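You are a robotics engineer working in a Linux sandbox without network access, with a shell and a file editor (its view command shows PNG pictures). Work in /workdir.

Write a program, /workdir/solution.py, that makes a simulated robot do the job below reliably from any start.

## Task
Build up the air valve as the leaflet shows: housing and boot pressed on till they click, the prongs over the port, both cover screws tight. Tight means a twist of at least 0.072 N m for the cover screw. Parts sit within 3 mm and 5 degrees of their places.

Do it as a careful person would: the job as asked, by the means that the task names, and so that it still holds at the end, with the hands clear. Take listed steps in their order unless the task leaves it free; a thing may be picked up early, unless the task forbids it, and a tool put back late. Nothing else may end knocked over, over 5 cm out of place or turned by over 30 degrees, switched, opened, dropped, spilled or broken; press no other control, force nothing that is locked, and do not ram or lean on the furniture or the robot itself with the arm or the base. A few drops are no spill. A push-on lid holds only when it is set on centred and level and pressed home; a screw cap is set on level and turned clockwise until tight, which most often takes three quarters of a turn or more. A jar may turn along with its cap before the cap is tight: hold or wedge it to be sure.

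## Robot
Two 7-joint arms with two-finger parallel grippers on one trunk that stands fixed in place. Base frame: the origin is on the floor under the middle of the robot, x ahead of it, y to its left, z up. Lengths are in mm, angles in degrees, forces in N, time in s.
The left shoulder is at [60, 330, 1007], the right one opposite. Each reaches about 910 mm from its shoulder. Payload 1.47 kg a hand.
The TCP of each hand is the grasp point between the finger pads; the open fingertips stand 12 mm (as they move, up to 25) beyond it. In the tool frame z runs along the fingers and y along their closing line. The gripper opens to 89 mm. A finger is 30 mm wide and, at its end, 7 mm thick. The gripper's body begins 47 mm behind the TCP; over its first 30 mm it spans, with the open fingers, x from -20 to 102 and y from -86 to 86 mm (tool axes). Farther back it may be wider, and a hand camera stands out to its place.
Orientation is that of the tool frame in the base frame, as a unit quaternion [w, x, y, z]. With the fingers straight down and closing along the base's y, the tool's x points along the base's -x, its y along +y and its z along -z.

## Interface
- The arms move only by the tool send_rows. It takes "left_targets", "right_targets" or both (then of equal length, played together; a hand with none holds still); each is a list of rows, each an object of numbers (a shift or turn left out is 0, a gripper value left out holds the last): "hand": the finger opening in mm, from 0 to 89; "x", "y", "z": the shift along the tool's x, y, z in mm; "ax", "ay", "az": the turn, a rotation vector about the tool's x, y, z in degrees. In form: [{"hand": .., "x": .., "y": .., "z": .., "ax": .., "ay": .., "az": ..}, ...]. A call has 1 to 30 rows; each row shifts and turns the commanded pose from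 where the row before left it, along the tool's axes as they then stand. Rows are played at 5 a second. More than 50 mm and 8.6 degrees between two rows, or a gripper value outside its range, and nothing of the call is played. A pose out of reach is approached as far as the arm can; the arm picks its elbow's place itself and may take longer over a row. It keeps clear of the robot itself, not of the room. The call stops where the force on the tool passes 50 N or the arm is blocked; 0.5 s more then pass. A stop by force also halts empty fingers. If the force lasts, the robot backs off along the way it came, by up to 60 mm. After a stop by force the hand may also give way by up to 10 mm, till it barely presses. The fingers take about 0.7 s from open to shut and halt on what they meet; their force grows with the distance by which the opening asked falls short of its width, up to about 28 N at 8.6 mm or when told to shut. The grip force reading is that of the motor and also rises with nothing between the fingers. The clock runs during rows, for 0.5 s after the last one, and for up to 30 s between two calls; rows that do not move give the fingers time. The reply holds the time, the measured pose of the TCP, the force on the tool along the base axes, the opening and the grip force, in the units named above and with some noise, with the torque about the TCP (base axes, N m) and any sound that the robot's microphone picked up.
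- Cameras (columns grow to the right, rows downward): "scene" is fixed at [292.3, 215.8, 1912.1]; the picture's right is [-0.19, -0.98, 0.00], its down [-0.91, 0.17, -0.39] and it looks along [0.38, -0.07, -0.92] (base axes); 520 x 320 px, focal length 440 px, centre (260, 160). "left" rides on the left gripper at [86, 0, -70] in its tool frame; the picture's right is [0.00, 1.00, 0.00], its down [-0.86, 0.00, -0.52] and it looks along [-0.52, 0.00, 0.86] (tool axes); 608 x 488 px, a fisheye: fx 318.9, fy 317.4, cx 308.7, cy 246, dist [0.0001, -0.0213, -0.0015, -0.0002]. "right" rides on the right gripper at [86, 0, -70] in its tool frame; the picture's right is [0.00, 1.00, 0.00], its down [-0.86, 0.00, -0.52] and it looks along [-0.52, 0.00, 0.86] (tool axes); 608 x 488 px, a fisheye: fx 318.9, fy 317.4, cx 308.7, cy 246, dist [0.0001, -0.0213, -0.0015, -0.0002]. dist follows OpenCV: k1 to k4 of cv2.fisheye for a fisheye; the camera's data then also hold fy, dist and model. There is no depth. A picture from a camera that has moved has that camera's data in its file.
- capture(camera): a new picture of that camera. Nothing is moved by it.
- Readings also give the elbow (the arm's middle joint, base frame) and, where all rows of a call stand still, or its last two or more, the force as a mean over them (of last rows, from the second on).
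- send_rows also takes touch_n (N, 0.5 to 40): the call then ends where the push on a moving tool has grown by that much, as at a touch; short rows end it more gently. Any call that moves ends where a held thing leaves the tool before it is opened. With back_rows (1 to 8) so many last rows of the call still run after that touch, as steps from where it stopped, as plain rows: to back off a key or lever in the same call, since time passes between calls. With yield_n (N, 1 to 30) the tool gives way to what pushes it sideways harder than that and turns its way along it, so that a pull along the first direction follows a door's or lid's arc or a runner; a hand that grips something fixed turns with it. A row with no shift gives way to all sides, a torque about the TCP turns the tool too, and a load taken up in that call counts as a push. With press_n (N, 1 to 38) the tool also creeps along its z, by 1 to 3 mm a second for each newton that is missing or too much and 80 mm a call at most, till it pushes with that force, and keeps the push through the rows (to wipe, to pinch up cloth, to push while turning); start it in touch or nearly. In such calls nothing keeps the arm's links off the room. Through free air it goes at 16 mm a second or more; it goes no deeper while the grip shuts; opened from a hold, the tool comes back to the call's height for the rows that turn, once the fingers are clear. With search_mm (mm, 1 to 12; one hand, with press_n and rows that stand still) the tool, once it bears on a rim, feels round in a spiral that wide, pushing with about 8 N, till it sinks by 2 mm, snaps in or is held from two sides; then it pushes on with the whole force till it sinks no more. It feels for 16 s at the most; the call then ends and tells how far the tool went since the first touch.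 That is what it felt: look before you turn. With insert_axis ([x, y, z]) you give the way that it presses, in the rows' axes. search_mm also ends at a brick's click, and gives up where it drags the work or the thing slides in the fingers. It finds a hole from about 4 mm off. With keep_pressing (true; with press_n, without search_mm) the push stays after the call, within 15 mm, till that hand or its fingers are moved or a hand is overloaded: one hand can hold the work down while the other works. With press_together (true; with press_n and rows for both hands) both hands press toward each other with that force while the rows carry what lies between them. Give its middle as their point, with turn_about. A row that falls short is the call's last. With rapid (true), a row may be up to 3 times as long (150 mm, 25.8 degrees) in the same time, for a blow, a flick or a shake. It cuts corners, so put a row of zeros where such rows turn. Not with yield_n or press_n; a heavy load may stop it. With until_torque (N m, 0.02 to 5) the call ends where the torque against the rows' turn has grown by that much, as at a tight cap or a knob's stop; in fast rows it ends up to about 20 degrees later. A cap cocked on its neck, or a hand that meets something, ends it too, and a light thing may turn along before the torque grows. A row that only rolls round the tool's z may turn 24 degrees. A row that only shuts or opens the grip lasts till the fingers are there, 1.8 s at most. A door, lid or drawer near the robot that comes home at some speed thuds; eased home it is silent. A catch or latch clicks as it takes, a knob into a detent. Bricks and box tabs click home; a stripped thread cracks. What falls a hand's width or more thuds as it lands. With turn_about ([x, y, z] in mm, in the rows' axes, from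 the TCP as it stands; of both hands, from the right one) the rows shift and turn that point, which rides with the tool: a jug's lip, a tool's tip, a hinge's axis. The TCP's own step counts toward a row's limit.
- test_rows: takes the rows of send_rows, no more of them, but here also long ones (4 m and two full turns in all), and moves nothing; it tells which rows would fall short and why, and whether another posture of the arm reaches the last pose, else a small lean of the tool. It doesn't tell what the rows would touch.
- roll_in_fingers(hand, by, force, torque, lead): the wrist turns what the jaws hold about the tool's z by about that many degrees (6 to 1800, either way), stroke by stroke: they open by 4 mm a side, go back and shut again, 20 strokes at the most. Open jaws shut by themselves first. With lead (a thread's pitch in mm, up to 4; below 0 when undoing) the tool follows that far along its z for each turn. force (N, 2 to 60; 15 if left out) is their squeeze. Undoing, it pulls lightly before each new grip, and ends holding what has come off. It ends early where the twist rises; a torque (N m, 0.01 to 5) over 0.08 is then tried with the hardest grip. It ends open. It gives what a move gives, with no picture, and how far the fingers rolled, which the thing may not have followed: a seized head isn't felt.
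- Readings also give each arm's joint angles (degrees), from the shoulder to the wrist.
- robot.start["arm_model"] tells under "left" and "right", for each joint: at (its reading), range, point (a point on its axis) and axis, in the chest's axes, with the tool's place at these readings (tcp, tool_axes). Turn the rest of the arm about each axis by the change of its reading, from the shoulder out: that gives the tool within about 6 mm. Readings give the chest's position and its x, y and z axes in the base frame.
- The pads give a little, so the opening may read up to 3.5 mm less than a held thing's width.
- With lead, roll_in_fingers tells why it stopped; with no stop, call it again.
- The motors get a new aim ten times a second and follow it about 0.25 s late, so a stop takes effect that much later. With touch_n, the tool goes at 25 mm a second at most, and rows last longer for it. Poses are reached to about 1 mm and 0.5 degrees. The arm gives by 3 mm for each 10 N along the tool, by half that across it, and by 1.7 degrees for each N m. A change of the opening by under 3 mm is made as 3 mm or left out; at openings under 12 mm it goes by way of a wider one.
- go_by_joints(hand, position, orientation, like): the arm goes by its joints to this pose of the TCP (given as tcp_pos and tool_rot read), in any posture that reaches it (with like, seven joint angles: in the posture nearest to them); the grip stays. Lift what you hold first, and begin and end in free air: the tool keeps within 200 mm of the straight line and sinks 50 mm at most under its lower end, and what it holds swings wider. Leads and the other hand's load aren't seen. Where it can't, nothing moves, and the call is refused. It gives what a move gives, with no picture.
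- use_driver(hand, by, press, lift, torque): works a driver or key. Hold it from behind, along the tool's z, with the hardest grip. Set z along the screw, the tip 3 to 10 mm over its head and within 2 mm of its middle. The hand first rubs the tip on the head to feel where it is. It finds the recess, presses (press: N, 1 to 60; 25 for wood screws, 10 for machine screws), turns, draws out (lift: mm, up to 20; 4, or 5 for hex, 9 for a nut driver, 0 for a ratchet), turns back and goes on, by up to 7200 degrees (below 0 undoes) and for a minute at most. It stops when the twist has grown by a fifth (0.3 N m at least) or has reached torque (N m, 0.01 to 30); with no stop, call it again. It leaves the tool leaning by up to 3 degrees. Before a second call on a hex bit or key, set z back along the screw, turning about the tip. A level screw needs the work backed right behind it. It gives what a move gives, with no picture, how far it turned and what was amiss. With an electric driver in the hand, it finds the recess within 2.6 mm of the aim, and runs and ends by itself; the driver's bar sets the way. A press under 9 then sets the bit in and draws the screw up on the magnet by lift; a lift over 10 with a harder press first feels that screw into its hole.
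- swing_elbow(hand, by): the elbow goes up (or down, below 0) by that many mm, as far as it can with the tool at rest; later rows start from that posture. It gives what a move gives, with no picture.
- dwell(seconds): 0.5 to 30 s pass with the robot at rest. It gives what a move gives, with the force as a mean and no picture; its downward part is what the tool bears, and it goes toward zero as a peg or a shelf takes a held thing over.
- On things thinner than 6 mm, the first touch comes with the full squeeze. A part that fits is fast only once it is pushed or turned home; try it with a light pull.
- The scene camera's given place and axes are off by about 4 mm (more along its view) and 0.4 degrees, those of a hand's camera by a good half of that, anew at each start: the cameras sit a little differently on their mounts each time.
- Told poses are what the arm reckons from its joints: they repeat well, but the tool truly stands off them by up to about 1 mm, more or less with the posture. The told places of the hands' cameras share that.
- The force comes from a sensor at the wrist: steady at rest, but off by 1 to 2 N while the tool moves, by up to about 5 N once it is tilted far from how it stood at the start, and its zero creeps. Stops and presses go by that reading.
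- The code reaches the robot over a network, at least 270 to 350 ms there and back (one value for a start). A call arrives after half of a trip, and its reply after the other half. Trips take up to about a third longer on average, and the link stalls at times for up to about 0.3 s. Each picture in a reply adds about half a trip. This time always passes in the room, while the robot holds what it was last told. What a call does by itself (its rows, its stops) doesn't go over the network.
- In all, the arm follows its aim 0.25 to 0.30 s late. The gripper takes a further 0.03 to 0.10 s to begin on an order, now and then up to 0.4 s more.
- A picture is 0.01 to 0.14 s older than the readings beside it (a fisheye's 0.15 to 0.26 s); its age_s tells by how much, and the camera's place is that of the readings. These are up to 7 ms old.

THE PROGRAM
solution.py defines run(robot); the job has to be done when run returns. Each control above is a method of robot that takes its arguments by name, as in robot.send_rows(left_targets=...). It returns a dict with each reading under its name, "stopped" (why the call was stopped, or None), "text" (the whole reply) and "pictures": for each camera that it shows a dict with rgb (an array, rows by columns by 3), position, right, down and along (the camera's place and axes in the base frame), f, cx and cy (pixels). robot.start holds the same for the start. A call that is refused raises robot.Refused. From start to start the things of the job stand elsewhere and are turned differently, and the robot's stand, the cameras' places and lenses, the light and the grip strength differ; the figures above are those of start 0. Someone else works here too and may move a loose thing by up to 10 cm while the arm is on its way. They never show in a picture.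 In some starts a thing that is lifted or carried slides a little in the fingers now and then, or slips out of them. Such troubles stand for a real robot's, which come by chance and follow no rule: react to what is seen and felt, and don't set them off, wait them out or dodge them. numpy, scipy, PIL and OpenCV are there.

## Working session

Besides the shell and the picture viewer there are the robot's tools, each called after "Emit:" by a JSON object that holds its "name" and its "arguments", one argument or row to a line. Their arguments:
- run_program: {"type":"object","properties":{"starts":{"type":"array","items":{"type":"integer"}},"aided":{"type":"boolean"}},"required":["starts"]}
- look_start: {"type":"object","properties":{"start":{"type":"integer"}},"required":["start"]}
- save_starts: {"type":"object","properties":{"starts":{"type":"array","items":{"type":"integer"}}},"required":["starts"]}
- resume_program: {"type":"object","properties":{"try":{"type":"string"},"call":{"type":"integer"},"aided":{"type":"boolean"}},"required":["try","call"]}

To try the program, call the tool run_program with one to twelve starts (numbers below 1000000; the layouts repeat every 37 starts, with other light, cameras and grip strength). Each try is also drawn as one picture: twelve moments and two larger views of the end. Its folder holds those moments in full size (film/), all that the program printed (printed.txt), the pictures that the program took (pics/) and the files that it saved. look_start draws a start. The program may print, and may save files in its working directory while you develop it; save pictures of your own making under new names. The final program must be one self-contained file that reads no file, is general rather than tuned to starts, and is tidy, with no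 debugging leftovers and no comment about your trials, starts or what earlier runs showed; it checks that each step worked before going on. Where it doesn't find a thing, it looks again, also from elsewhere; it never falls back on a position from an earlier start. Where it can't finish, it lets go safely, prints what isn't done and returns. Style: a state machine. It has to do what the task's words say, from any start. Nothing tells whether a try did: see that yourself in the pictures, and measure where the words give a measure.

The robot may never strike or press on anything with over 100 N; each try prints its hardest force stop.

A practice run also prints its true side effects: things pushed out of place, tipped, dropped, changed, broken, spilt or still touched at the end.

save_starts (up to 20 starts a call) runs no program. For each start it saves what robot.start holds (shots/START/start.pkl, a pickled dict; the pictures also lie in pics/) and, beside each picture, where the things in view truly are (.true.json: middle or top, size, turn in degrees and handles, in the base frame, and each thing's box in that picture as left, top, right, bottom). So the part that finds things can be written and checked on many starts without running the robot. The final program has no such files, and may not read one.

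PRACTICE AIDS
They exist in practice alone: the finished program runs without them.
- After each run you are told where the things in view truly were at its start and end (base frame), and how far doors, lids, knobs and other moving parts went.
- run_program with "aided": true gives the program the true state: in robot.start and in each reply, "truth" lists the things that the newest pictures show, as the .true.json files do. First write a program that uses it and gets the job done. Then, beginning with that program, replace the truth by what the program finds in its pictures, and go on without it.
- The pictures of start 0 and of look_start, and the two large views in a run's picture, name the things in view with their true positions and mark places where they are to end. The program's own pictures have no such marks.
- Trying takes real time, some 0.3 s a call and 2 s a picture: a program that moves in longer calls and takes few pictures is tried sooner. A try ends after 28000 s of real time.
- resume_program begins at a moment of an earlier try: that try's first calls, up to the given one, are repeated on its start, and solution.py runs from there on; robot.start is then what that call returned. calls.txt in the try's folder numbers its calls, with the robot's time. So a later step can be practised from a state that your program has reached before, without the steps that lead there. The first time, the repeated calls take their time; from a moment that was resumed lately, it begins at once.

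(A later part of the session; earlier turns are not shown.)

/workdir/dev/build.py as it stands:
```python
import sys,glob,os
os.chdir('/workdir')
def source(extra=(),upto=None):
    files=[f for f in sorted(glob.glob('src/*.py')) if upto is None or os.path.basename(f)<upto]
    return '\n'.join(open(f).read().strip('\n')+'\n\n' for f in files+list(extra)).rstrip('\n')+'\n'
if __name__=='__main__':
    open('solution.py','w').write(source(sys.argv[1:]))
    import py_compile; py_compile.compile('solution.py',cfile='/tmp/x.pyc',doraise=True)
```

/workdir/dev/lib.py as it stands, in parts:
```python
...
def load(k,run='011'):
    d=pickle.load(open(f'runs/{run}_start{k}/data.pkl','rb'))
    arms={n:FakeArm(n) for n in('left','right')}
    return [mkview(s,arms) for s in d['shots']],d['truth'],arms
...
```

```bash
cd /workdir; cat dev/expbase.py; cat dev/lib.py; cat dev/t_close.py dev/t_search2.py dev/t_search.py
```

```text
import pickle,base64
np.set_printoptions(precision=2,suppress=True,linewidth=200)
NAMES={'inlet spring':'INLET_SPRING','piston spring':'PISTON_SPRING','inlet poppet':'POPPET','fibre gasket':'GASKET','valve piston':'PISTON','rubber buffer':'BUFFER','thrust ring':'RING','plunger':'PLUNGER','dust boot':'BOOT','cover screw':'SCREW','piston housing':'HOUSING','top cover':'COVER'}
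def log(*a):
    with open('log.txt','a') as f: print(*a,file=f)
class Spy:
    def __init__(s,robot,n0=0):
        s.r=robot;s.start=robot.start;s.Refused=robot.Refused;s.n=n0;s.truth={};s.note(robot.start);s.shots=[];s.last=robot.start
    def note(s,d):
        seen={}
        for t in d.get('truth',[]): seen.setdefault(t['name'],{})[tuple(t['centre'])]=t
        for n in seen:
            if n=='cover screw' and len(seen[n])==1 and n in s.truth:
                t=list(seen[n].values())[0];old=sorted(s.truth[n],key=lambda o:np.linalg.norm(np.subtract(o['centre'],t['centre'])))
                s.truth[n]=[t]+[o for o in old if np.linalg.norm(np.subtract(o['centre'],t['centre']))>8][-1:]
            else: s.truth[n]=list(seen[n].values())
    def __getattr__(s,name):
        f=getattr(s.r,name)
        def g(**k):
            d=f(**k);s.n+=1;s.note(d)
            if 'time_s' in d: s.last=d
            extra=[l for l in d.get('text','').split('\n') if l and not any(l.startswith(p) for p in('left joints allow','right joints allow','left_','right_','time_s','chest','picture','truth'))]
            if name!='capture' and extra: log(f'      [{s.n}] {name}:',' | '.join(extra)[:400])
            return d
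        return g
def hover(A,c,dist,lean,twist):
    d=turn(np.cross(A.outward(c),UP)*lean)@-UP
    T=pose(c-d*dist,tool_rotation(d,bearing(A.outward(c))+twist))
    while A.slack(T)<3: T=turned(T,np.cross(A.outward(c),UP),c)
    return T
def go(A,T,z=985,gap=None):
    A.move(pose([*A.aim[:2,3],max(z,A.aim[2,3])],A.aim))
    A.move(pose([*T[:2,3],max(z,T[2,3])],T),T,gap=gap)
def across(axis_point,axis,out,tau,width,low,lead=None):
    out=unit(out-axis*(out@axis));t=np.radians(tau)
    z=-np.cos(t)*axis+np.sin(t)*out;x=np.cos(t)*out+np.sin(t)*axis
    R=np.column_stack([x,np.cross(z,x),z])
    if lead is None: lead=np.interp(abs(tau),[0,10,45,90],[-13,-6,0,6])
    sg=1 if tau>=0 else -1
    corner=axis_point+axis*(low+3)+out*lead*sg
    return pose(corner-R@[-13*sg,0,tip_length(width)-3],R)
class X:
    def __init__(s,robot,state=None):
        if state:
            st=pickle.loads(base64.b64decode(state));robot.start=dict(st['start'],**robot.start)
        s.r=r=Spy(robot,st['n'] if state else 0);s.L,s.R=Arm(r,'left'),Arm(r,'right');s.P={};s.valve=None
        if state:
            r.truth=dict(st['truth'],**r.truth);s.valve=st['valve'];s.P=st['P']
            for A,m in zip((s.L,s.R),st['arms']): A.mount,A.zoom,A.aim=m
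    def mark(s,name):
        r=s.r;s.L.play([s.L.aim])
        st=dict(n=r.n,truth=r.truth,valve=s.valve,P=s.P,arms=[(A.mount,A.zoom,A.aim) for A in(s.L,s.R)],start={k:r.start[k] for k in('arm_model','chest position')})
        open(f'state_{name}.txt','w').write(base64.b64encode(pickle.dumps(st)).decode());log('MARK',name,'call',r.n,'t',r.last['time_s']);s.save()
    def save(s): pickle.dump(dict(shots=s.r.shots,truth=s.r.truth),open('data.pkl','wb'))
    def look(s,A,name,**k):
        A.play([A.aim]);pic=s.r.capture(camera=A.name)['pictures'][A.name]
        s.r.shots.append(dict(name=name,pic=pic,tool=A.tool,gap=A.gap,hand=A.name,mount=A.mount,zoom=A.zoom,valve=s.valve,T=dict(s.r.truth),P=dict(s.P),**k));return View(pic,A)
    def aside(s,A): go(A,pose([380,400*A.side,1080],FINGERS_DOWN))
    def begin(s):
        L,R=s.L,s.R
        ok=[L.park(),R.park()]
        if not ok[0]: L.park()
        for A in(L,R):
            Rr=tool_rotation(turn([0,-18,0])@-UP,0);A.move(pose(np.array([600,180*A.side,1180])-Rr@[86,0,-70],Rr));s.look(A,'wide');s.aside(A)
        s.B=np.array(s.r.truth['valve board'][0]['centre']);c=s.B+[5,0,97.5];V=[]
        for A in(L,R):
            for d,l,t in[(70,0,-90),(70,0,0),(70,0,90),(80,25,0)]: A.move(hover(A,c,d,l,t));V.append(s.look(A,'body'))
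            s.aside(A)
        s.valve,q=calibrate(FLANGE,pose(c),V);s.valve=pose(s.valve[:3,3],turn(UP*turn_of(s.valve)[2]))
        log('valve',s.valve[:3,3]-s.B,q.mean(),[(A.mount[:3,3],turn_of(A.mount),A.zoom) for A in(L,R)])
    def find(s,name,i=0,A=None):
        t=s.r.truth[name][i];sh=globals()[NAMES[name]];c=np.array(t['centre'],float)
        A=A or(s.L if c[1]>s.valve[1,3] else s.R)
        near=abs(c[1]-s.valve[1,3])<150;V=[]
        for tw in(-40,40):
            T=hover(A,c,150 if near else 85,5,tw)
            go(A,T,985 if tw<0 else 0,89);V.append(s.look(A,name))
        t=min(s.r.truth[name],key=lambda o:np.linalg.norm(o['centre']-c));G=[]
        for h in([0] if t['tilt']==0 else range(0,360,30)):
            Rr=turn(heading(h)*t['tilt'])@turn(UP*(t['yaw']+90)*(not sh.round));G.append(pose(np.array(t['centre'])-Rr@sh.centre,Rr))
        p,q=max([fit(sh,g,V,doubt=(3,3,1,.1,.1,5) if t['tilt']==0 else(3,3,1,15,15,15),blurs=BLURS[2:]) for g in G],key=lambda r:r[1].mean())
        log('found',name,p[:3,3],'tilt',round(tilt_of(p),1),'q',q.mean().round(2),'truth',t['centre']);return A,sh,p
    def exact(s,A,T,tol=.3,tries=4):
        for i in range(tries):
            e=T[:3,3]-A.tool[:3,3]
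            if np.linalg.norm(e[:2])<tol: break
            A.play([raised(T,4),T])
        return T[:3,3]-A.tool[:3,3]
    def pick(s,A,sh,p,T,width,clear=5,gap=0,up=70):
        go(A,raised(T,35),min(985,A.aim[2,3]),min(89,width+2*clear))
        A.move(raised(T,12));hit=A.feel(T,3);e=s.exact(A,T) if not hit else None
        f0=A.force.copy();g=A.grip(gap);hold=inverse(A.tool)@p
        if sh.round:
            hold[1,3]-=apply(hold,sh.centre)[1]
        A.move(raised(A.aim,8),step=4);A.move(raised(A.aim,up))
        v=s.look(A,'held');p2,q=fit(sh,A.tool@hold,[v],doubt=(2,2,2,4,4,4),blurs=BLURS[2:]);h2=inverse(A.tool)@p2
        log('picked hit',hit,'err',e,'gap',g,A.gap,'df',A.force-f0,'in hand shift',apply(h2,sh.centre)-apply(hold,sh.centre),turn_of(h2@inverse(hold)),q.mean().round(2))
        return hold
    def target(s,A,hold,goal,spin=True,tw=0):
        if spin:
            T=goal@inverse(hold);a=bearing(A.outward(goal[:3,3]))+tw-twist_of(T)
            goal=turned(goal,UP*a,goal[:3,3])
        return goal@inverse(hold)
    def lower(s,A,hold,T,start,extra=3,force=2.5):
        go(A,raised(T,start));e=s.exact(A,raised(T,start));f0=A.force.copy()
        hit=A.feel(raised(T,-extra),force,2)
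        log('lowered hit',hit,'start err',e,'foot',(A.tool@hold)[:3,3]-s.valve[:3,3],'df',A.force-f0)
        return hit
    def release(s,A,gap,up=45):
        A.grip(gap);A.move(raised(A.aim,10),step=5);A.move(raised(A.aim,up))
    def inspect(s,A,name,z):
        c=s.valve[:3,3]+UP*z
        for tw,l in((-45,10),(45,10)): A.move(hover(A,c,75,l,tw),gap=89);s.look(A,'check '+name)
        log('  truth',name,[(np.array(t['centre'])-s.valve[:3,3],t['tilt'],t['yaw'],np.array(t['foot_top_z'])-s.valve[2,3]) for t in s.r.truth[name]])
    def simple(s,name,width,low,tau,seat,start,opening,gap=0,out=None,tw=0,extra=3,force=2.5,clear=5):
        A,sh,p=s.find(name);o=A.outward(p[:3,3]) if out is None else np.array(out,float)
        T=across(p[:3,3],p[:3,2],o,tau,width,low)
        hold=s.pick(A,sh,p,T,width,clear,gap)
        T=s.target(A,hold,raised(s.valve,seat),True,tw)
        s.lower(A,hold,T,start,extra,force);s.look(A,'lowered '+name);s.release(A,opening);s.inspect(A,name,seat+sh.height);s.aside(A);s.mark(name.split()[-1]+name[0])
    def housing(s,beta=180,rmid=33.7,width=13.7,depth=12,tau=0):
        A,sh,p=s.find('piston housing');rad=p[:3,:3]@heading(beta);o=np.cross(UP,rad)
        if o@A.outward(p[:3,3])<0: o=-o
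        T=across(p[:3,3]+rad*rmid,p[:3,2],o,tau,width,54.4-depth)
        hold=s.pick(A,sh,p,T,width,6,up=130)
        T=s.target(A,hold,raised(s.valve,-5),False)
        s.lower(A,hold,T,28,3,4);s.look(A,'lowered housing');s.release(A,26);s.inspect(A,'piston housing',50);s.mark('housing_set')
        return A
    def press(s,A,c,gap,out,force,tau=0):
        T=across(c,UP,out,tau,gap,0);go(A,raised(T,10),0,gap);hit=A.feel(raised(T,-6),3,2);z0=A.tool[2,3];log('press touch',hit,z0-T[2,3]);f0=A.force.copy()
        for f in force:
            A.play([A.aim]*8,press_n=f,insert_axis=(A.aim[:3,:3].T@-UP).tolist());log('  press',f,'dz',round(A.tool[2,3]-z0,2),A.force-f0)
        A.play([raised(A.aim,8),raised(A.aim,16)]);A.aim=A.tool;hit=A.feel(raised(T,-9),3,2);log('  retouch',A.tool[2,3]-T[2,3]);A.move(raised(A.aim,40))
    def refit(s,A,sh,guess,z,others=()):
        c=s.valve[:3,3]+UP*z;V=[]
        for tw,l in((-60,5),(60,5)):
            T=hover(A,c,80,l,tw);go(A,T,985 if tw<0 else 0,89);V.append(s.look(A,'refit'))
        p,q=fit(sh,guess,V,doubt=(2,2,2,2,2,4),others=others,blurs=BLURS[2:]);log('refit',p[:3,3]-s.valve[:3,3],turn_of(p),q.mean().round(2));return p
    def cover(s):
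        H=s.refit(s.R,HOUSING,raised(s.valve,-6),50,[(RING,raised(s.valve,53)),(PISTON,raised(s.valve,15))]);s.P['housing']=H
        A,sh,p=s.find('top cover');T=across(p[:3,3],p[:3,2],A.outward(s.valve[:3,3]),0,47.4,10.5)
        hold=s.pick(A,sh,p,T,47.4,6,up=130)
        T=s.target(A,hold,raised(pose(H[:3,3],turn(UP*turn_of(H)[2])),51.4),False)
        s.lower(A,hold,T,25,3,4);s.look(A,'lowered cover');s.release(A,56);s.inspect(A,'top cover',60)
        s.P['cover']=s.refit(A,COVER,raised(H,51.4),60);s.aside(A);s.mark('cover')
    def screw_pick(s,i,A=None,lean=0):
        A,sh,p=s.find('cover screw',i,A);head=apply(p,[0,0,16]);shank=unit(-p[:3,2]*[1,1,0]);x=-shank
        Rr=np.column_stack([x,np.cross(-UP,x),-UP])@turn([0,lean,0])
        floor=740 if head[2]<750 else 752
        T=pose(head*[1,1,0]+UP*(floor+3.7)-Rr@[-12,0,tip_length(9)-3],Rr);log('twist',twist_of(T),'slack',A.slack(T),'head',head)
        hold=s.pick(A,sh,p,T,9,5,up=50)
        v=s.look(A,'lowered screw held',at=A.tool[:3,3]+A.tool[:3,:3]@[-18,0,21],half=20)
        p2,q=fit(sh,A.tool@hold,[v],doubt=(1,.3,.5,6,6,6),blurs=BLURS[2:]);log('hold tip',hold[:3,3],hold[:3,2],'->',(inverse(A.tool)@p2)[:3,3],(inverse(A.tool)@p2)[:3,2],q.mean())
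        s.P['hold']=hold;s.P['hold2']=inverse(A.tool)@p2;return A
    def spy(s,A,c,name,half=25,dist=110):
        d=unit(np.array([.35,-.75*A.side,-.45]));T=pose(c,tool_rotation(d,-50*A.side));
        T=pose(c-T[:3,:3]@[20,0,dist-40],T)
        if np.linalg.norm(A.aim[:3,3]-T[:3,3])>3: go(A,T,985,89)
        return s.look(A,name,at=c,half=half)
    def screw_insert(s,A,side,b):
        hold=s.P['hold'];hole=apply(s.P['cover'],[2.3,46.5*side,8.4]);s.P['hole']=hole
        G=pose(hole);T=G@inverse(hold);G=turned(G,UP*(b-bearing(T[:3,2])),hole);T=G@inverse(hold)
        go(A,raised(T,30),1000);A.move(raised(T,4));e=s.exact(A,raised(T,4));log('over hole',e,A.reply[A.name+'_joint angles'])
        s.look(A,'lowered over hole',at=hole,half=20)
        O=s.R if A is s.L else s.L
        s.spy(O,hole+UP*8,'lowered spy')
        hit=A.feel(raised(T,-11),2,1.5);log('in hole',hit,(A.tool@hold)[:3,3]-hole,A.force)
        s.look(A,'lowered in hole',at=hole,half=20);s.spy(O,hole+UP*8,'lowered spy')
        s.mark('screw_in')
        A.grip(16);A.move(raised(A.aim,15),step=4);s.spy(O,hole+UP*8,'lowered spy');A.move(raised(A.aim,60))
        s.P['screw']=s.refit(A,SCREW,pose(hole-UP*8),60,[(COVER,s.P['cover']),(HOUSING,s.P['housing'])]);log([(np.array(t['centre'])-hole,t['tilt']) for t in s.r.truth['cover screw']])
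        s.mark('screw_set')
    def screws(s,ref): log('   screws',[(np.array(t['centre'])-ref,t['tilt'],t['yaw']) for t in s.r.truth['cover screw']],[(np.array(t['centre'])-s.valve[:3,3],t['yaw']) for t in s.r.truth['top cover']])
    def peek(s,A,c,name,half=14):
        V=[]
        for tw in(-70,20):
            A.move(hover(A,c,45,3,tw),gap=50);V.append(s.look(A,name,at=c,half=half))
        s.screws(s.P['hole']);return V
    def roll(s,A,**k):
        d=s.r.roll_in_fingers(hand=A.name,**k);A.read(d);A.aim=A.tool;log('rolled',k,A.tool[:3,3]-s.P['hole'],twist_of(A.tool),A.force,A.torque,A.gap,d['time_s'],[k for k in d if not k.startswith(('left','right'))])
    def over_hole(s,A,side,b):
        hold=s.P['hold'];hole=apply(s.P['housing'],[2.3,46.5*side,55.4]);s.P['hole']=hole
        G=pose(hole);T=G@inverse(hold);G=turned(G,UP*(b-bearing(T[:3,2])),hole);T=G@inverse(hold)
        go(A,raised(T,30),1000);A.move(raised(T,8));e=s.exact(A,raised(T,8));log('over hole',e,A.reply[A.name+'_joint angles']);return T
import sys,pickle,time,glob,os
sys.path.insert(0,'/workdir/dev')
os.chdir('/workdir')
for _f in sorted(glob.glob('src/*.py')): exec(compile(open(_f).read(),_f,'exec'))
import vt
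from vt import tile
np.set_printoptions(precision=2,suppress=True,linewidth=170)
class FakeArm:
    def __init__(s,name): s.name=name;s.mount=np.eye(4);s.zoom=1.0
def mkview(s,arms):
    a=arms[s['hand']];a.tool=s['tool'];a.gap=s['gap'];v=View(s['pic'],a);v.name=s.get('name');v.truth=s.get('truth');return v
def load(k,run='011'):
    d=pickle.load(open(f'runs/{run}_start{k}/data.pkl','rb'))
    arms={n:FakeArm(n) for n in('left','right')}
    return [mkview(s,arms) for s in d['shots']],d['truth'],arms
def vcrop(v,c,half,n=300,gamma=.65,draw=(),others=()):
    cam=v.camera;c=np.array(c,float);a=unit(c-cam[:3,3]);r=unit(cam[:3,0]-a*(a@cam[:3,0]));d=np.cross(a,r)
    g=(np.arange(n)-n/2+.5)*2*half/n
    uv=v.project(c+g[None,:,None]*r+g[:,None,None]*d)
    im=cv2.remap(v.rgb,uv,None,cv2.INTER_CUBIC)[...,::-1];im=(255*(im/255.)**gamma).astype(np.uint8).copy()
    for sh,pl in draw:
        e=Edges(v,sh,pl,[o for o in list(others)+list(draw) if o[0] is not sh or o[1] is not pl],3);W=apply(pl,e.points)-cam[:3,3]
        if not len(W): continue
        q=e.match(pl,1.0)[2]
        W=W*(np.linalg.norm(c-cam[:3,3])/(W@a))[:,None]
        for w,s in zip(W,q):
            cv2.circle(im,(int((w@r/half/2*n+n/2-.5)*8),int((w@d/half/2*n+n/2-.5)*8)),7,(0,255,0) if s>.4 else (0,0,255),-1,cv2.LINE_AA,3)
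    return im
def ortho(v,place,z,half,n,c=(0,0)):
    g=(np.arange(n)-n/2+.5)*2*half/n
    P=np.stack([c[0]-g[:,None]+0*g[None],c[1]-g[None]+0*g[:,None],z+0*g[None]*g[:,None]],-1)
    uv=v.project(apply(place,P));return cv2.remap(v.rgb,uv,None,cv2.INTER_CUBIC)[...,::-1].astype(np.float32),v.shows(uv)
def gridded(im,half,step=10,gamma=.65,c=(0,0)):
    im=(255*(np.clip(im,0,255)/255.)**gamma).astype(np.uint8).copy();n=len(im)
    G=np.arange(-(half//step)*step,half+1,step)
    for a in G:
        for b in G: cv2.circle(im,(int((n/2-.5-b*n/2/half)*8),int((n/2-.5-a*n/2/half)*8)),8+8*int(a==0 or b==0),(0,255,0),-1,cv2.LINE_AA,3)
    return im
NAMES={'inlet spring':'INLET_SPRING','piston spring':'PISTON_SPRING','inlet poppet':'POPPET','fibre gasket':'GASKET','valve piston':'PISTON','rubber buffer':'BUFFER','thrust ring':'RING','plunger':'PLUNGER','dust boot':'BOOT','cover screw':'SCREW','piston housing':'HOUSING','top cover':'COVER'}
STARTS=(1,4,5,16,20,32)

def calibrated(k,run='011'):
    V,T,arms=load(k,run)
    B=np.array([t for t in T if t['name']=='valve board'][0]['centre'])
    pl,q=calibrate(FLANGE,pose(B+[5,0,97.5]),[v for v in V if v.name=='body'])
    return V,T,arms,pl,B
def pairs(V):
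    L=[v for v in V if v.truth];return [(L[i].truth,L[i:i+2]) for i in range(0,len(L),2)]
def truth_guesses(t):
    sh=globals()[NAMES[t['name']]];out=[]
    for h in ([0] if t['tilt']==0 else range(0,360,30)):
        R=turn(heading(h)*t['tilt'])@turn(UP*(t['yaw']+90)*(not sh.round))
        out.append(pose(np.array(t['centre'])-R@sh.centre,R))
    return sh,out
def truth_fit(t,vs):
    sh,G=truth_guesses(t)
    R=[fit(sh,g,vs,doubt=(3,3,3,1,1,5) if t['tilt']==0 else (3,3,3,15,15,15),blurs=BLURS[2:]) for g in G]
    p,q=max(R,key=lambda r:r[1].mean());return sh,p,q
def rzmap(items,rmax,z0,z1,res=.25,occl=True):
    rs=np.arange(res*4,rmax,res);zs=np.arange(z1,z0,-res);acc=np.zeros((len(zs),len(rs)));cnt=acc.copy()
    for v,sh,p in items:
        for th in np.arange(0,360,9):
            o=heading(th);P=rs[None,:,None]*o+zs[:,None,None]*UP
            W=apply(p,P);uv=v.project(W);t=unit(v.project(W+.3*(p[:3,:3]@np.cross(UP,o)))-uv);n=t[...,::-1]*[1,-1]
            dx,dy=[v.sample(s,uv,cv2.INTER_CUBIC) for s in v.slopes]
            g=np.linalg.norm(dx*n[...,:1]+dy*n[...,1:],axis=-1)/(v.sample(v.image,uv).mean(-1)+20)
            ok=v.shows(uv);acc+=np.sqrt(g)*ok;cnt+=ok
    return acc/np.maximum(cnt,1),rs,zs
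def rzimg(m,rs,zs,sh,S=3):
    m=m-cv2.GaussianBlur(m,(0,0),8)*.7
    im=np.clip((m-np.percentile(m,5))/(m.max()-np.percentile(m,5)),0,1);im=cv2.applyColorMap((im*255).astype(np.uint8),cv2.COLORMAP_INFERNO)
    im=cv2.resize(im,None,fx=S,fy=S,interpolation=cv2.INTER_CUBIC);res=rs[1]-rs[0]
    f=lambda r,z:(int(((r-rs[0])/res+.5)*S),int(((zs[0]-z)/res+.5)*S))
    if len(sh.profile): cv2.polylines(im,[np.array([f(*q) for q in sh.profile])],True,(0,255,0),1)
    for r in range(0,int(rs[-1]),5): cv2.putText(im,str(r),(f(r,0)[0],12),0,.4,(255,255,255));cv2.line(im,(f(r,0)[0],0),(f(r,0)[0],20),(255,255,255))
    for z in range(int(zs[-1])//5*5,int(zs[0]),5): cv2.putText(im,str(z),(0,f(0,z)[1]),0,.4,(255,255,255));cv2.line(im,(0,f(0,z)[1]),(20,f(0,z)[1]),(255,255,255))
    return im
def hcat(ims):
    H=max(i.shape[0] for i in ims);return np.hstack([np.pad(i,((0,H-i.shape[0]),(0,6),(0,0))) for i in ims])
def vcat(ims):
    H=max(i.shape[1] for i in ims);return np.vstack([np.pad(i,((0,6),(0,H-i.shape[1]),(0,0))) for i in ims])
def cached(k):
    D=pickle.load(open('dev/fits.pkl','rb'))[k];V,T,arms=load(k)
    for n,a in arms.items(): a.mount,a.zoom=D['arms'][n]
    return V,T,arms,D['valve'],D['B'],D['P']
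exec(open('/workdir/dev/lib.py').read())
for k in [int(a) for a in sys.argv[1:]] or STARTS:
    V,T,arms,valve,B,P=cached(k)
    board=valve@inverse(FLANGE_ON_BOARD);board[2,3]=752
    fixed=[apply(board,BOARD.skin),apply(valve,BODY.skin)];relief=Relief(board,fixed);parts={p.name:p for p in parts_in_order()}
    print('== start',k)
    for t,vs in pairs(V):
        for v in vs: classify(v,board)
        o='';c0=np.array(t['centre'])
        riv={'rubber buffer':['dust boot','inlet poppet'],'dust boot':['rubber buffer','inlet poppet'],'cover screw':['plunger'],'plunger':['cover screw'],'inlet poppet':['dust boot','rubber buffer']}
        for n in [t['name']]+riv.get(t['name'],[]):
            part=parts[n];t0=time.time();F=Finder(part,vs,relief,fixed[1:]);r=F.examine(c0+[2,-2,1],4);c=apply(r.place,part.shape.centre)
            o+=f"{n:14s} {time.time()-t0:.1f} d{c-c0} t{tilt_of(r.place):.0f}/{t['tilt']} f{r.fill:.2f} s{r.sharpness:.2f}" if not o else f" | {n[-6:]} f{r.fill:.2f} s{r.sharpness:.2f}"
        print(o)
exec(open('/workdir/dev/lib.py').read())
def true_places(T,P):
    return P
for k in [int(a) for a in sys.argv[1:]] or STARTS:
    V,T,arms,valve,B,P=cached(k);S=[v for v in V if v.name in('survey','wide')]
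    board=valve@inverse(FLANGE_ON_BOARD);board[2,3]=752
    for v in S: classify(v,board)
    fixed=[apply(board,BOARD.skin),apply(valve,BODY.skin)];relief=Relief(board,fixed)
    xs=board[0,3]+np.arange(*BENCH[:2],2.5);ys=board[1,3]+np.arange(*BENCH[2:],2.5)
    parts=parts_in_order()+[screwdriver()];parts=[parts[i] for i in(13,3,8,5,2,4,0,7,1,6,12,11,9,10)]
    clouds=fixed[1:];print('== start',k)
    for part in parts:
        t0=time.time();F=Finder(part,S,relief,clouds);sp=F.spots(xs,ys,4 if part.shape.radius<25 else 2);t1=time.time()
        R=[F.examine(s,1) for s in sp];o=''
        for r in R:
            c=apply(r.place,part.shape.centre);t=min(T,key=lambda t:np.linalg.norm(t['centre']-c));d=np.linalg.norm(t['centre']-c)
            o+=f" | {'*' if part.name[-6:] in t['name'] and d<15 else ''}{t['name'].split()[-1][:6] if d<25 else '-'} d{d:.1f} t{tilt_of(r.place):.0f}/{t.get('tilt')} f{r.fill:.2f} s{r.sharpness:.2f}"
        print(f'{part.name:14s} {t1-t0:.1f} {time.time()-t1:.1f}',o)
        if R:
            b=max(R,key=lambda r:r.merit);clouds=clouds+[apply(b.place,part.shape.skin)]
exec(open('/workdir/dev/lib.py').read())
for k in STARTS:
    V,T,arms,valve,B,P=cached(k);W=[v for v in V if v.name=='wide'];t0=time.time()
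    m=[(a.mount,a.zoom) for a in arms.values()]
    for a in arms.values(): a.mount,a.zoom=np.eye(4),1
    for v in W: classify(v,pose([620,30,752]))
    b=find_board(W);t1=time.time();b2,q=fit(BOARD,b,W,(8,8,.3,.05,.05,2),blurs=BLURS[2:])
    for a,mm in zip(arms.values(),m): a.mount,a.zoom=mm
    S=[v for v in V if v.name=='survey'];t2=time.time()
    b3,q3=fit(BOARD,valve@inverse(FLANGE_ON_BOARD),S,(3,3,.3,.02,.02,1),[(BODY,valve)],blurs=BLURS[3:])
    print(k,b[:3,3]-B,turn_of(b)[2].round(1),'|',b2[:3,3]-B,turn_of(b2)[2].round(2),q.mean().round(2),'|',b3[:3,3]-B,turn_of(b3)[2].round(2),q3.mean().round(2),'valve',valve[:3,3]-B,turn_of(valve),round(t1-t0,1),round(t2-t1,1),round(time.time()-t2,1))
```

```bash
cd /workdir; cat dev/collect.py | head -30; cat dev/mk.sh dev/lg.sh dev/e1.py; df -h . | tail -1; ls runs | tail -5; ls runs/031_start35 runs/031_start35/pics | head -30; du -sh runs; tail -3 runs/031_start35/calls.txt | cut -c1-200; grep -h -i "roll" runs/02[5-9]_start35/log.txt | cut -c1-260 | head -24
```

```text
import pickle
class View:
    def __init__(s,pic,arm): s.d=dict(pic=pic,tool=arm.tool,gap=arm.gap,hand=arm.name,q=arm.reply[arm.name+'_joint angles'])
def log(*a):
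    with open('log.txt','a') as f: print(*a,file=f)
def run(robot):
    L,R=Arm(robot,'left'),Arm(robot,'right');SH=[];T={}
    def note(d):
        for t in d.get('truth',[]): T[(t['name'],tuple(t['centre']))]=t
    def shot(A,name,**k):
        A.play([A.aim]);d=robot.capture(camera=A.name);note(d)
        SH.append(dict(View(d['pictures'][A.name],A).d,name=name,**k))
        log(name,A.name,np.round(A.tool[:3,3]),SH[-1]['q'],A.reply['time_s'])
    def save(): pickle.dump(dict(shots=SH,truth=list(T.values())),open('data.pkl','wb'))
    note(robot.start)
    ok=[L.park(),R.park()]
    if not ok[0]: ok[0]=L.park()
    log('park',ok)
    def down_at(A,cam,lean=18,twist=0):
        Rr=tool_rotation(turn([0,-lean,0])@-UP,twist)
        return pose(np.array(cam)-Rr@[86,0,-70],Rr)
    for A in (L,R):
        A.move(down_at(A,[600,180*A.side,1180]));shot(A,'wide');A.move(pose([380,400*A.side,1080],FINGERS_DOWN))
    B=np.array([t for t in T.values() if t['name'] in('valve board','mounted air valve')][-1]['centre']);B[2]=740
    def hover(A,c,dist,lean,twist):
        d=turn(np.cross(A.outward(c),UP)*lean)@-UP
        Rr=tool_rotation(d,bearing(A.outward(c))+twist)
        Tt=pose(c-d*dist,Rr)
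        while A.slack(Tt)<3: Tt=turned(Tt,np.cross(A.outward(c),UP),c)
        return Tt
#!/bin/bash
# mk.sh statefile|- files...
cd /workdir
if [ "$1" = "-" ]; then echo "STATE=None" > /tmp/state.py; else echo "STATE='$(cat $1)'" > /tmp/state.py; fi
shift
python3 dev/build.py /tmp/state.py "$@"
#!/bin/bash
# usage: lg.sh runs/NNN_startS
sed -E 's/ \| (left|right) joints allow[^]]*\]//; s/: (left|right) joints allow[^]]*\]( \|)?/:/; s/the force on the tool changed by as much as was asked; the commanded pose.*got/touch/' $1/log.txt | grep -vE '^ +\[[0-9]+\] send_rows:$' | cut -c1-${2:-330}
def run(robot):
    x=X(robot,STATE);A=x.L;R=x.R
    try:
        hole=x.P['hole']
        A.play([raised(A.aim,30)]);A.play([raised(A.aim,60)]);log(A.park())
        C=x.refit(R,COVER,x.P['cover'],70);x.P['cover']=C
        A,sh,p=x.find('plunger');T=across(p[:3,3],p[:3,2],A.outward(p[:3,3]),0,12,24)
        hold=x.pick(A,sh,p,T,12,5)
        T=x.target(A,hold,pose(apply(C,[0,0,14.5])),True)
        x.lower(A,hold,T,22,3,2.5);x.look(A,'lowered plunger');x.mark('plunger_low')
        if (A.tool@hold)[2,3]>C[2,3]+22:
            A.play([A.aim]*3,press_n=8,search_mm=3);log('searched',(A.tool@hold)[:3,3]-C[:3,3]);A.play([raised(A.aim,2)])
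        x.release(A,22);x.inspect(A,'plunger',85);x.mark('plunger')
        A,sh,p=x.find('dust boot');T=across(p[:3,3],p[:3,2],A.outward(p[:3,3]),0,32.6,2.5)
        hold=x.pick(A,sh,p,T,32.6,5,gap=28)
        T=x.target(A,hold,pose(apply(C,[0,0,21.7])),True)
        x.lower(A,hold,T,36,3,3);x.look(A,'lowered boot');x.mark('boot_low')
        for f in(6,10,14,18):
            A.play([A.aim]*8,press_n=f);log('press',f,(A.tool@hold)[:3,3]-C[:3,3],A.force)
            if 'snap' in A.reply['text']: break
        A.play([raised(A.aim,3)]);x.release(A,44);x.inspect(A,'dust boot',80);x.mark('boot')
    finally: x.save()
/dev/vda        252G  2.5G   79G   4% /
027_start35
028_start35
029_start35
030_start35
031_start35
runs/031_start35:
calls.txt
data.pkl
film
film.png
log.txt
pics
printed.txt
solution.py
state_boot_low.txt
state_plunger.txt
state_plunger_low.txt

runs/031_start35/pics:
546_right.json
546_right.png
550_right.json
550_right.png
554_right.json
554_right.png
558_right.json
558_right.png
572_right.json
572_right.png
578_right.json
578_right.png
585_right.json
585_right.png
588_right.json
588_right.png
988M	runs
560 1018.8 s send_rows
561 1020.5 s send_rows
562 1021.8 s send_rows
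      [477] roll_in_fingers: fingers rolled: 1.0 | strokes: 2 | stopped: the twist at the wrist rose to the torque asked for
rolled {'by': 720, 'lead': 0.7, 'torque': 0.078} [-0.4  -0.08 31.19] -14.931948133663388 [-0.3  0.3 -0.8] [-0.08 -0.02 -0.03] 14.7 904.1 ['stopped', 'text', 'time_s', 'chest position', 'chest axes', 'fingers rolled', 'strokes', 'truth', 'pictures']
```

```bash
cd /workdir; sed -n 30,60p dev/collect.py; grep -h -iE "roll" runs/0[12]?_start35/log.txt | grep -v "joints allow" | cut -c1-130 | head -24; cat runs/031_start35/pics/546_right.json | tr -d ' \n' | cut -c1-400; echo; ls runs/011_start1/pics | head -8; python3 -c "
import pickle
d=pickle.load(open('runs/011_start1/data.pkl','rb'));s=d['shots'][0];print({k:(v.shape if hasattr(v,'shape') else v) for k,v in s['pic'].items()});print(d['truth'][0])"
```

```text
        return Tt
    def go(A,Tt,z=960):
        A.move(pose([*A.aim[:2,3],max(z,A.aim[2,3])],A.aim),pose([*Tt[:2,3],max(z,Tt[2,3])],Tt),Tt)
    for A in (L,R):
        s=A.side
        for dx,dy in [(-90,60),(-90,300),(90,300),(90,80)]:
            go(A,A.leaned(down_at(A,B+[dx,dy*s,300]),3));shot(A,'survey')
        c=B+[2,0,112]
        for dist,lean,tw in [(85,10,-80),(85,10,0),(85,10,80),(90,40,0)]:
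            A.move(hover(A,c,dist,lean,tw));shot(A,'body')
        things=[t for t in T.values() if (t['centre'][1]-B[1])*s>0 and t['name'] not in('valve board','mounted air valve','valve leaflet','blue shorts','cross screwdriver')]
        for t in sorted(things,key=lambda t:t['centre'][1]*s):
            c=np.array(t['centre']);near=abs(c[1]-B[1])<150
            for tw in (-45,45):
                Tt=hover(A,c,150 if near else 105,20 if c[0]>B[0]+60 else 5,tw)
                go(A,Tt,930 if tw<0 else 0);shot(A,t['name'],truth=t)
        go(A,pose([380,400*A.side,1080],FINGERS_DOWN));save()
      [481] roll_in_fingers: fingers rolled: 0.0 | strokes: 0 | stopped: the jaws are shut, and hold nothing
rolled {'by': 720, 'lead': 0.7, 'torque': 0.075} [-0.99  0.85 38.41] 0.0 [-0.4  0.2  0.3] [-0.04 -0.05 -0.02] 0.0 767.0 ['stopped'
      [484] roll_in_fingers: fingers rolled: 0.0 | strokes: 0 | stopped: the jaws are shut, and hold nothing
rolled {'by': 720, 'lead': 0.7, 'torque': 0.075} [-0.99  0.85 38.11] 0.0 [-0.4  0.4 -0.9] [-0.08 -0.05 -0.02] 0.0 771.0 ['stopped'
MARK rolled call 487 t 773.7
      [467] roll_in_fingers: fingers rolled: 720.0 | strokes: 5
rolled {'by': 720, 'lead': 0.7, 'torque': 0.075} [ 0.2   0.12 34.99] 180.0 [-0.4  0.5 -0.9] [-0.09 -0.05 -0.02] 14.7 784.6 ['stopp
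      [470] roll_in_fingers: fingers rolled: 720.0 | strokes: 5
rolled {'by': 720, 'lead': 0.7, 'torque': 0.075} [ 0.5  -0.18 32.29] 179.5416362084918 [-0.3  0.4 -1.1] [-0.08 -0.04 -0.02] 14.7 8
      [473] roll_in_fingers: fingers rolled: 720.0 | strokes: 5
rolled {'by': 720, 'lead': 0.7, 'torque': 0.075} [-0.1  -0.18 31.29] 179.08328708399912 [ 0.   0.7 -0.4] [-0.07 -0.03 -0.02] 14.7 
MARK rolled call 476 t 885.2
      [477] roll_in_fingers: fingers rolled: 1.0 | strokes: 2 | stopped: the twist at the wrist rose to the torque asked for
rolled {'by': 720, 'lead': 0.7, 'torque': 0.078} [-0.4  -0.08 31.19] -14.931948133663388 [-0.3  0.3 -0.8] [-0.08 -0.02 -0.03] 14.7
fingers rolled: 1.0
      [477] roll_in_fingers: fingers rolled: 1.0 | strokes: 2 | stopped: the twist at the wrist rose to the torque asked for
rolled {'by': 720, 'lead': 0.7, 'torque': 0.078} [ 0.1  -0.48 31.09] -16.09812340334901 [-0.2  0.4 -1. ] [-0.07 -0.03 -0.03] 14.7 
      [510] roll_in_fingers: fingers rolled: 180.0 | strokes: 4
rolled {'by': 180, 'lead': 0.7, 'torque': 0.1} [-0.1  -0.28 30.89] -50.92669012374323 [-0.2  0.4 -1. ] [-0.06 -0.02 -0.02] 14.7 96
      [513] roll_in_fingers: fingers rolled: 180.0 | strokes: 3
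rolled {'by': 180, 'lead': 0.7, 'torque': 0.14} [-0.4  -0.28 31.29] -50.823201451945245 [-0.1  0.7 -1.1] [-0.12 -0.03 -0.03] 15.6 
      [516] roll_in_fingers: fingers rolled: 180.0 | strokes: 3
rolled {'by': 180, 'lead': 0.7, 'torque': 0.2} [ 0.2  -0.88 31.39] -50.92669012374322 [-0.1  0.5 -1.2] [-0.1  -0.01 -0.02] 14.5 10
      [519] roll_in_fingers: fingers rolled: 180.0 | strokes: 3
{"position":[665.8,-14.7,1072.1],"right":[-0.4374,-0.896,-0.0767],"down":[-0.8048,0.352,0.4779],"along":[-0.4012,0.2707,-0.875],"f":318.9,"cx":308.7,"cy":246.0,"fy":317.4,"dist":[0.0001,-0.0213,-0.0015,-0.0002],"model":"fisheye","age_s":0.163}

000_left.json
000_left.png
000_right.json
000_right.png
000_scene.json
000_scene.png
006_left.json
006_left.png
{'position': (3,), 'right': (3,), 'down': (3,), 'along': (3,), 'f': 318.9, 'cx': 308.7, 'cy': 246.0, 'fy': 317.4, 'dist': (4,), 'model': 'fisheye', 'age_s': 0.201, 'rgb': (488, 608, 3)}
{'name': 'inlet spring', 'centre': [776.0, 351.0, 752.0], 'size': [25.0, 25.0, 30.0], 'yaw': 92.0, 'tilt': 90, 'foot_top_z': [737.0, 767.0]}
```

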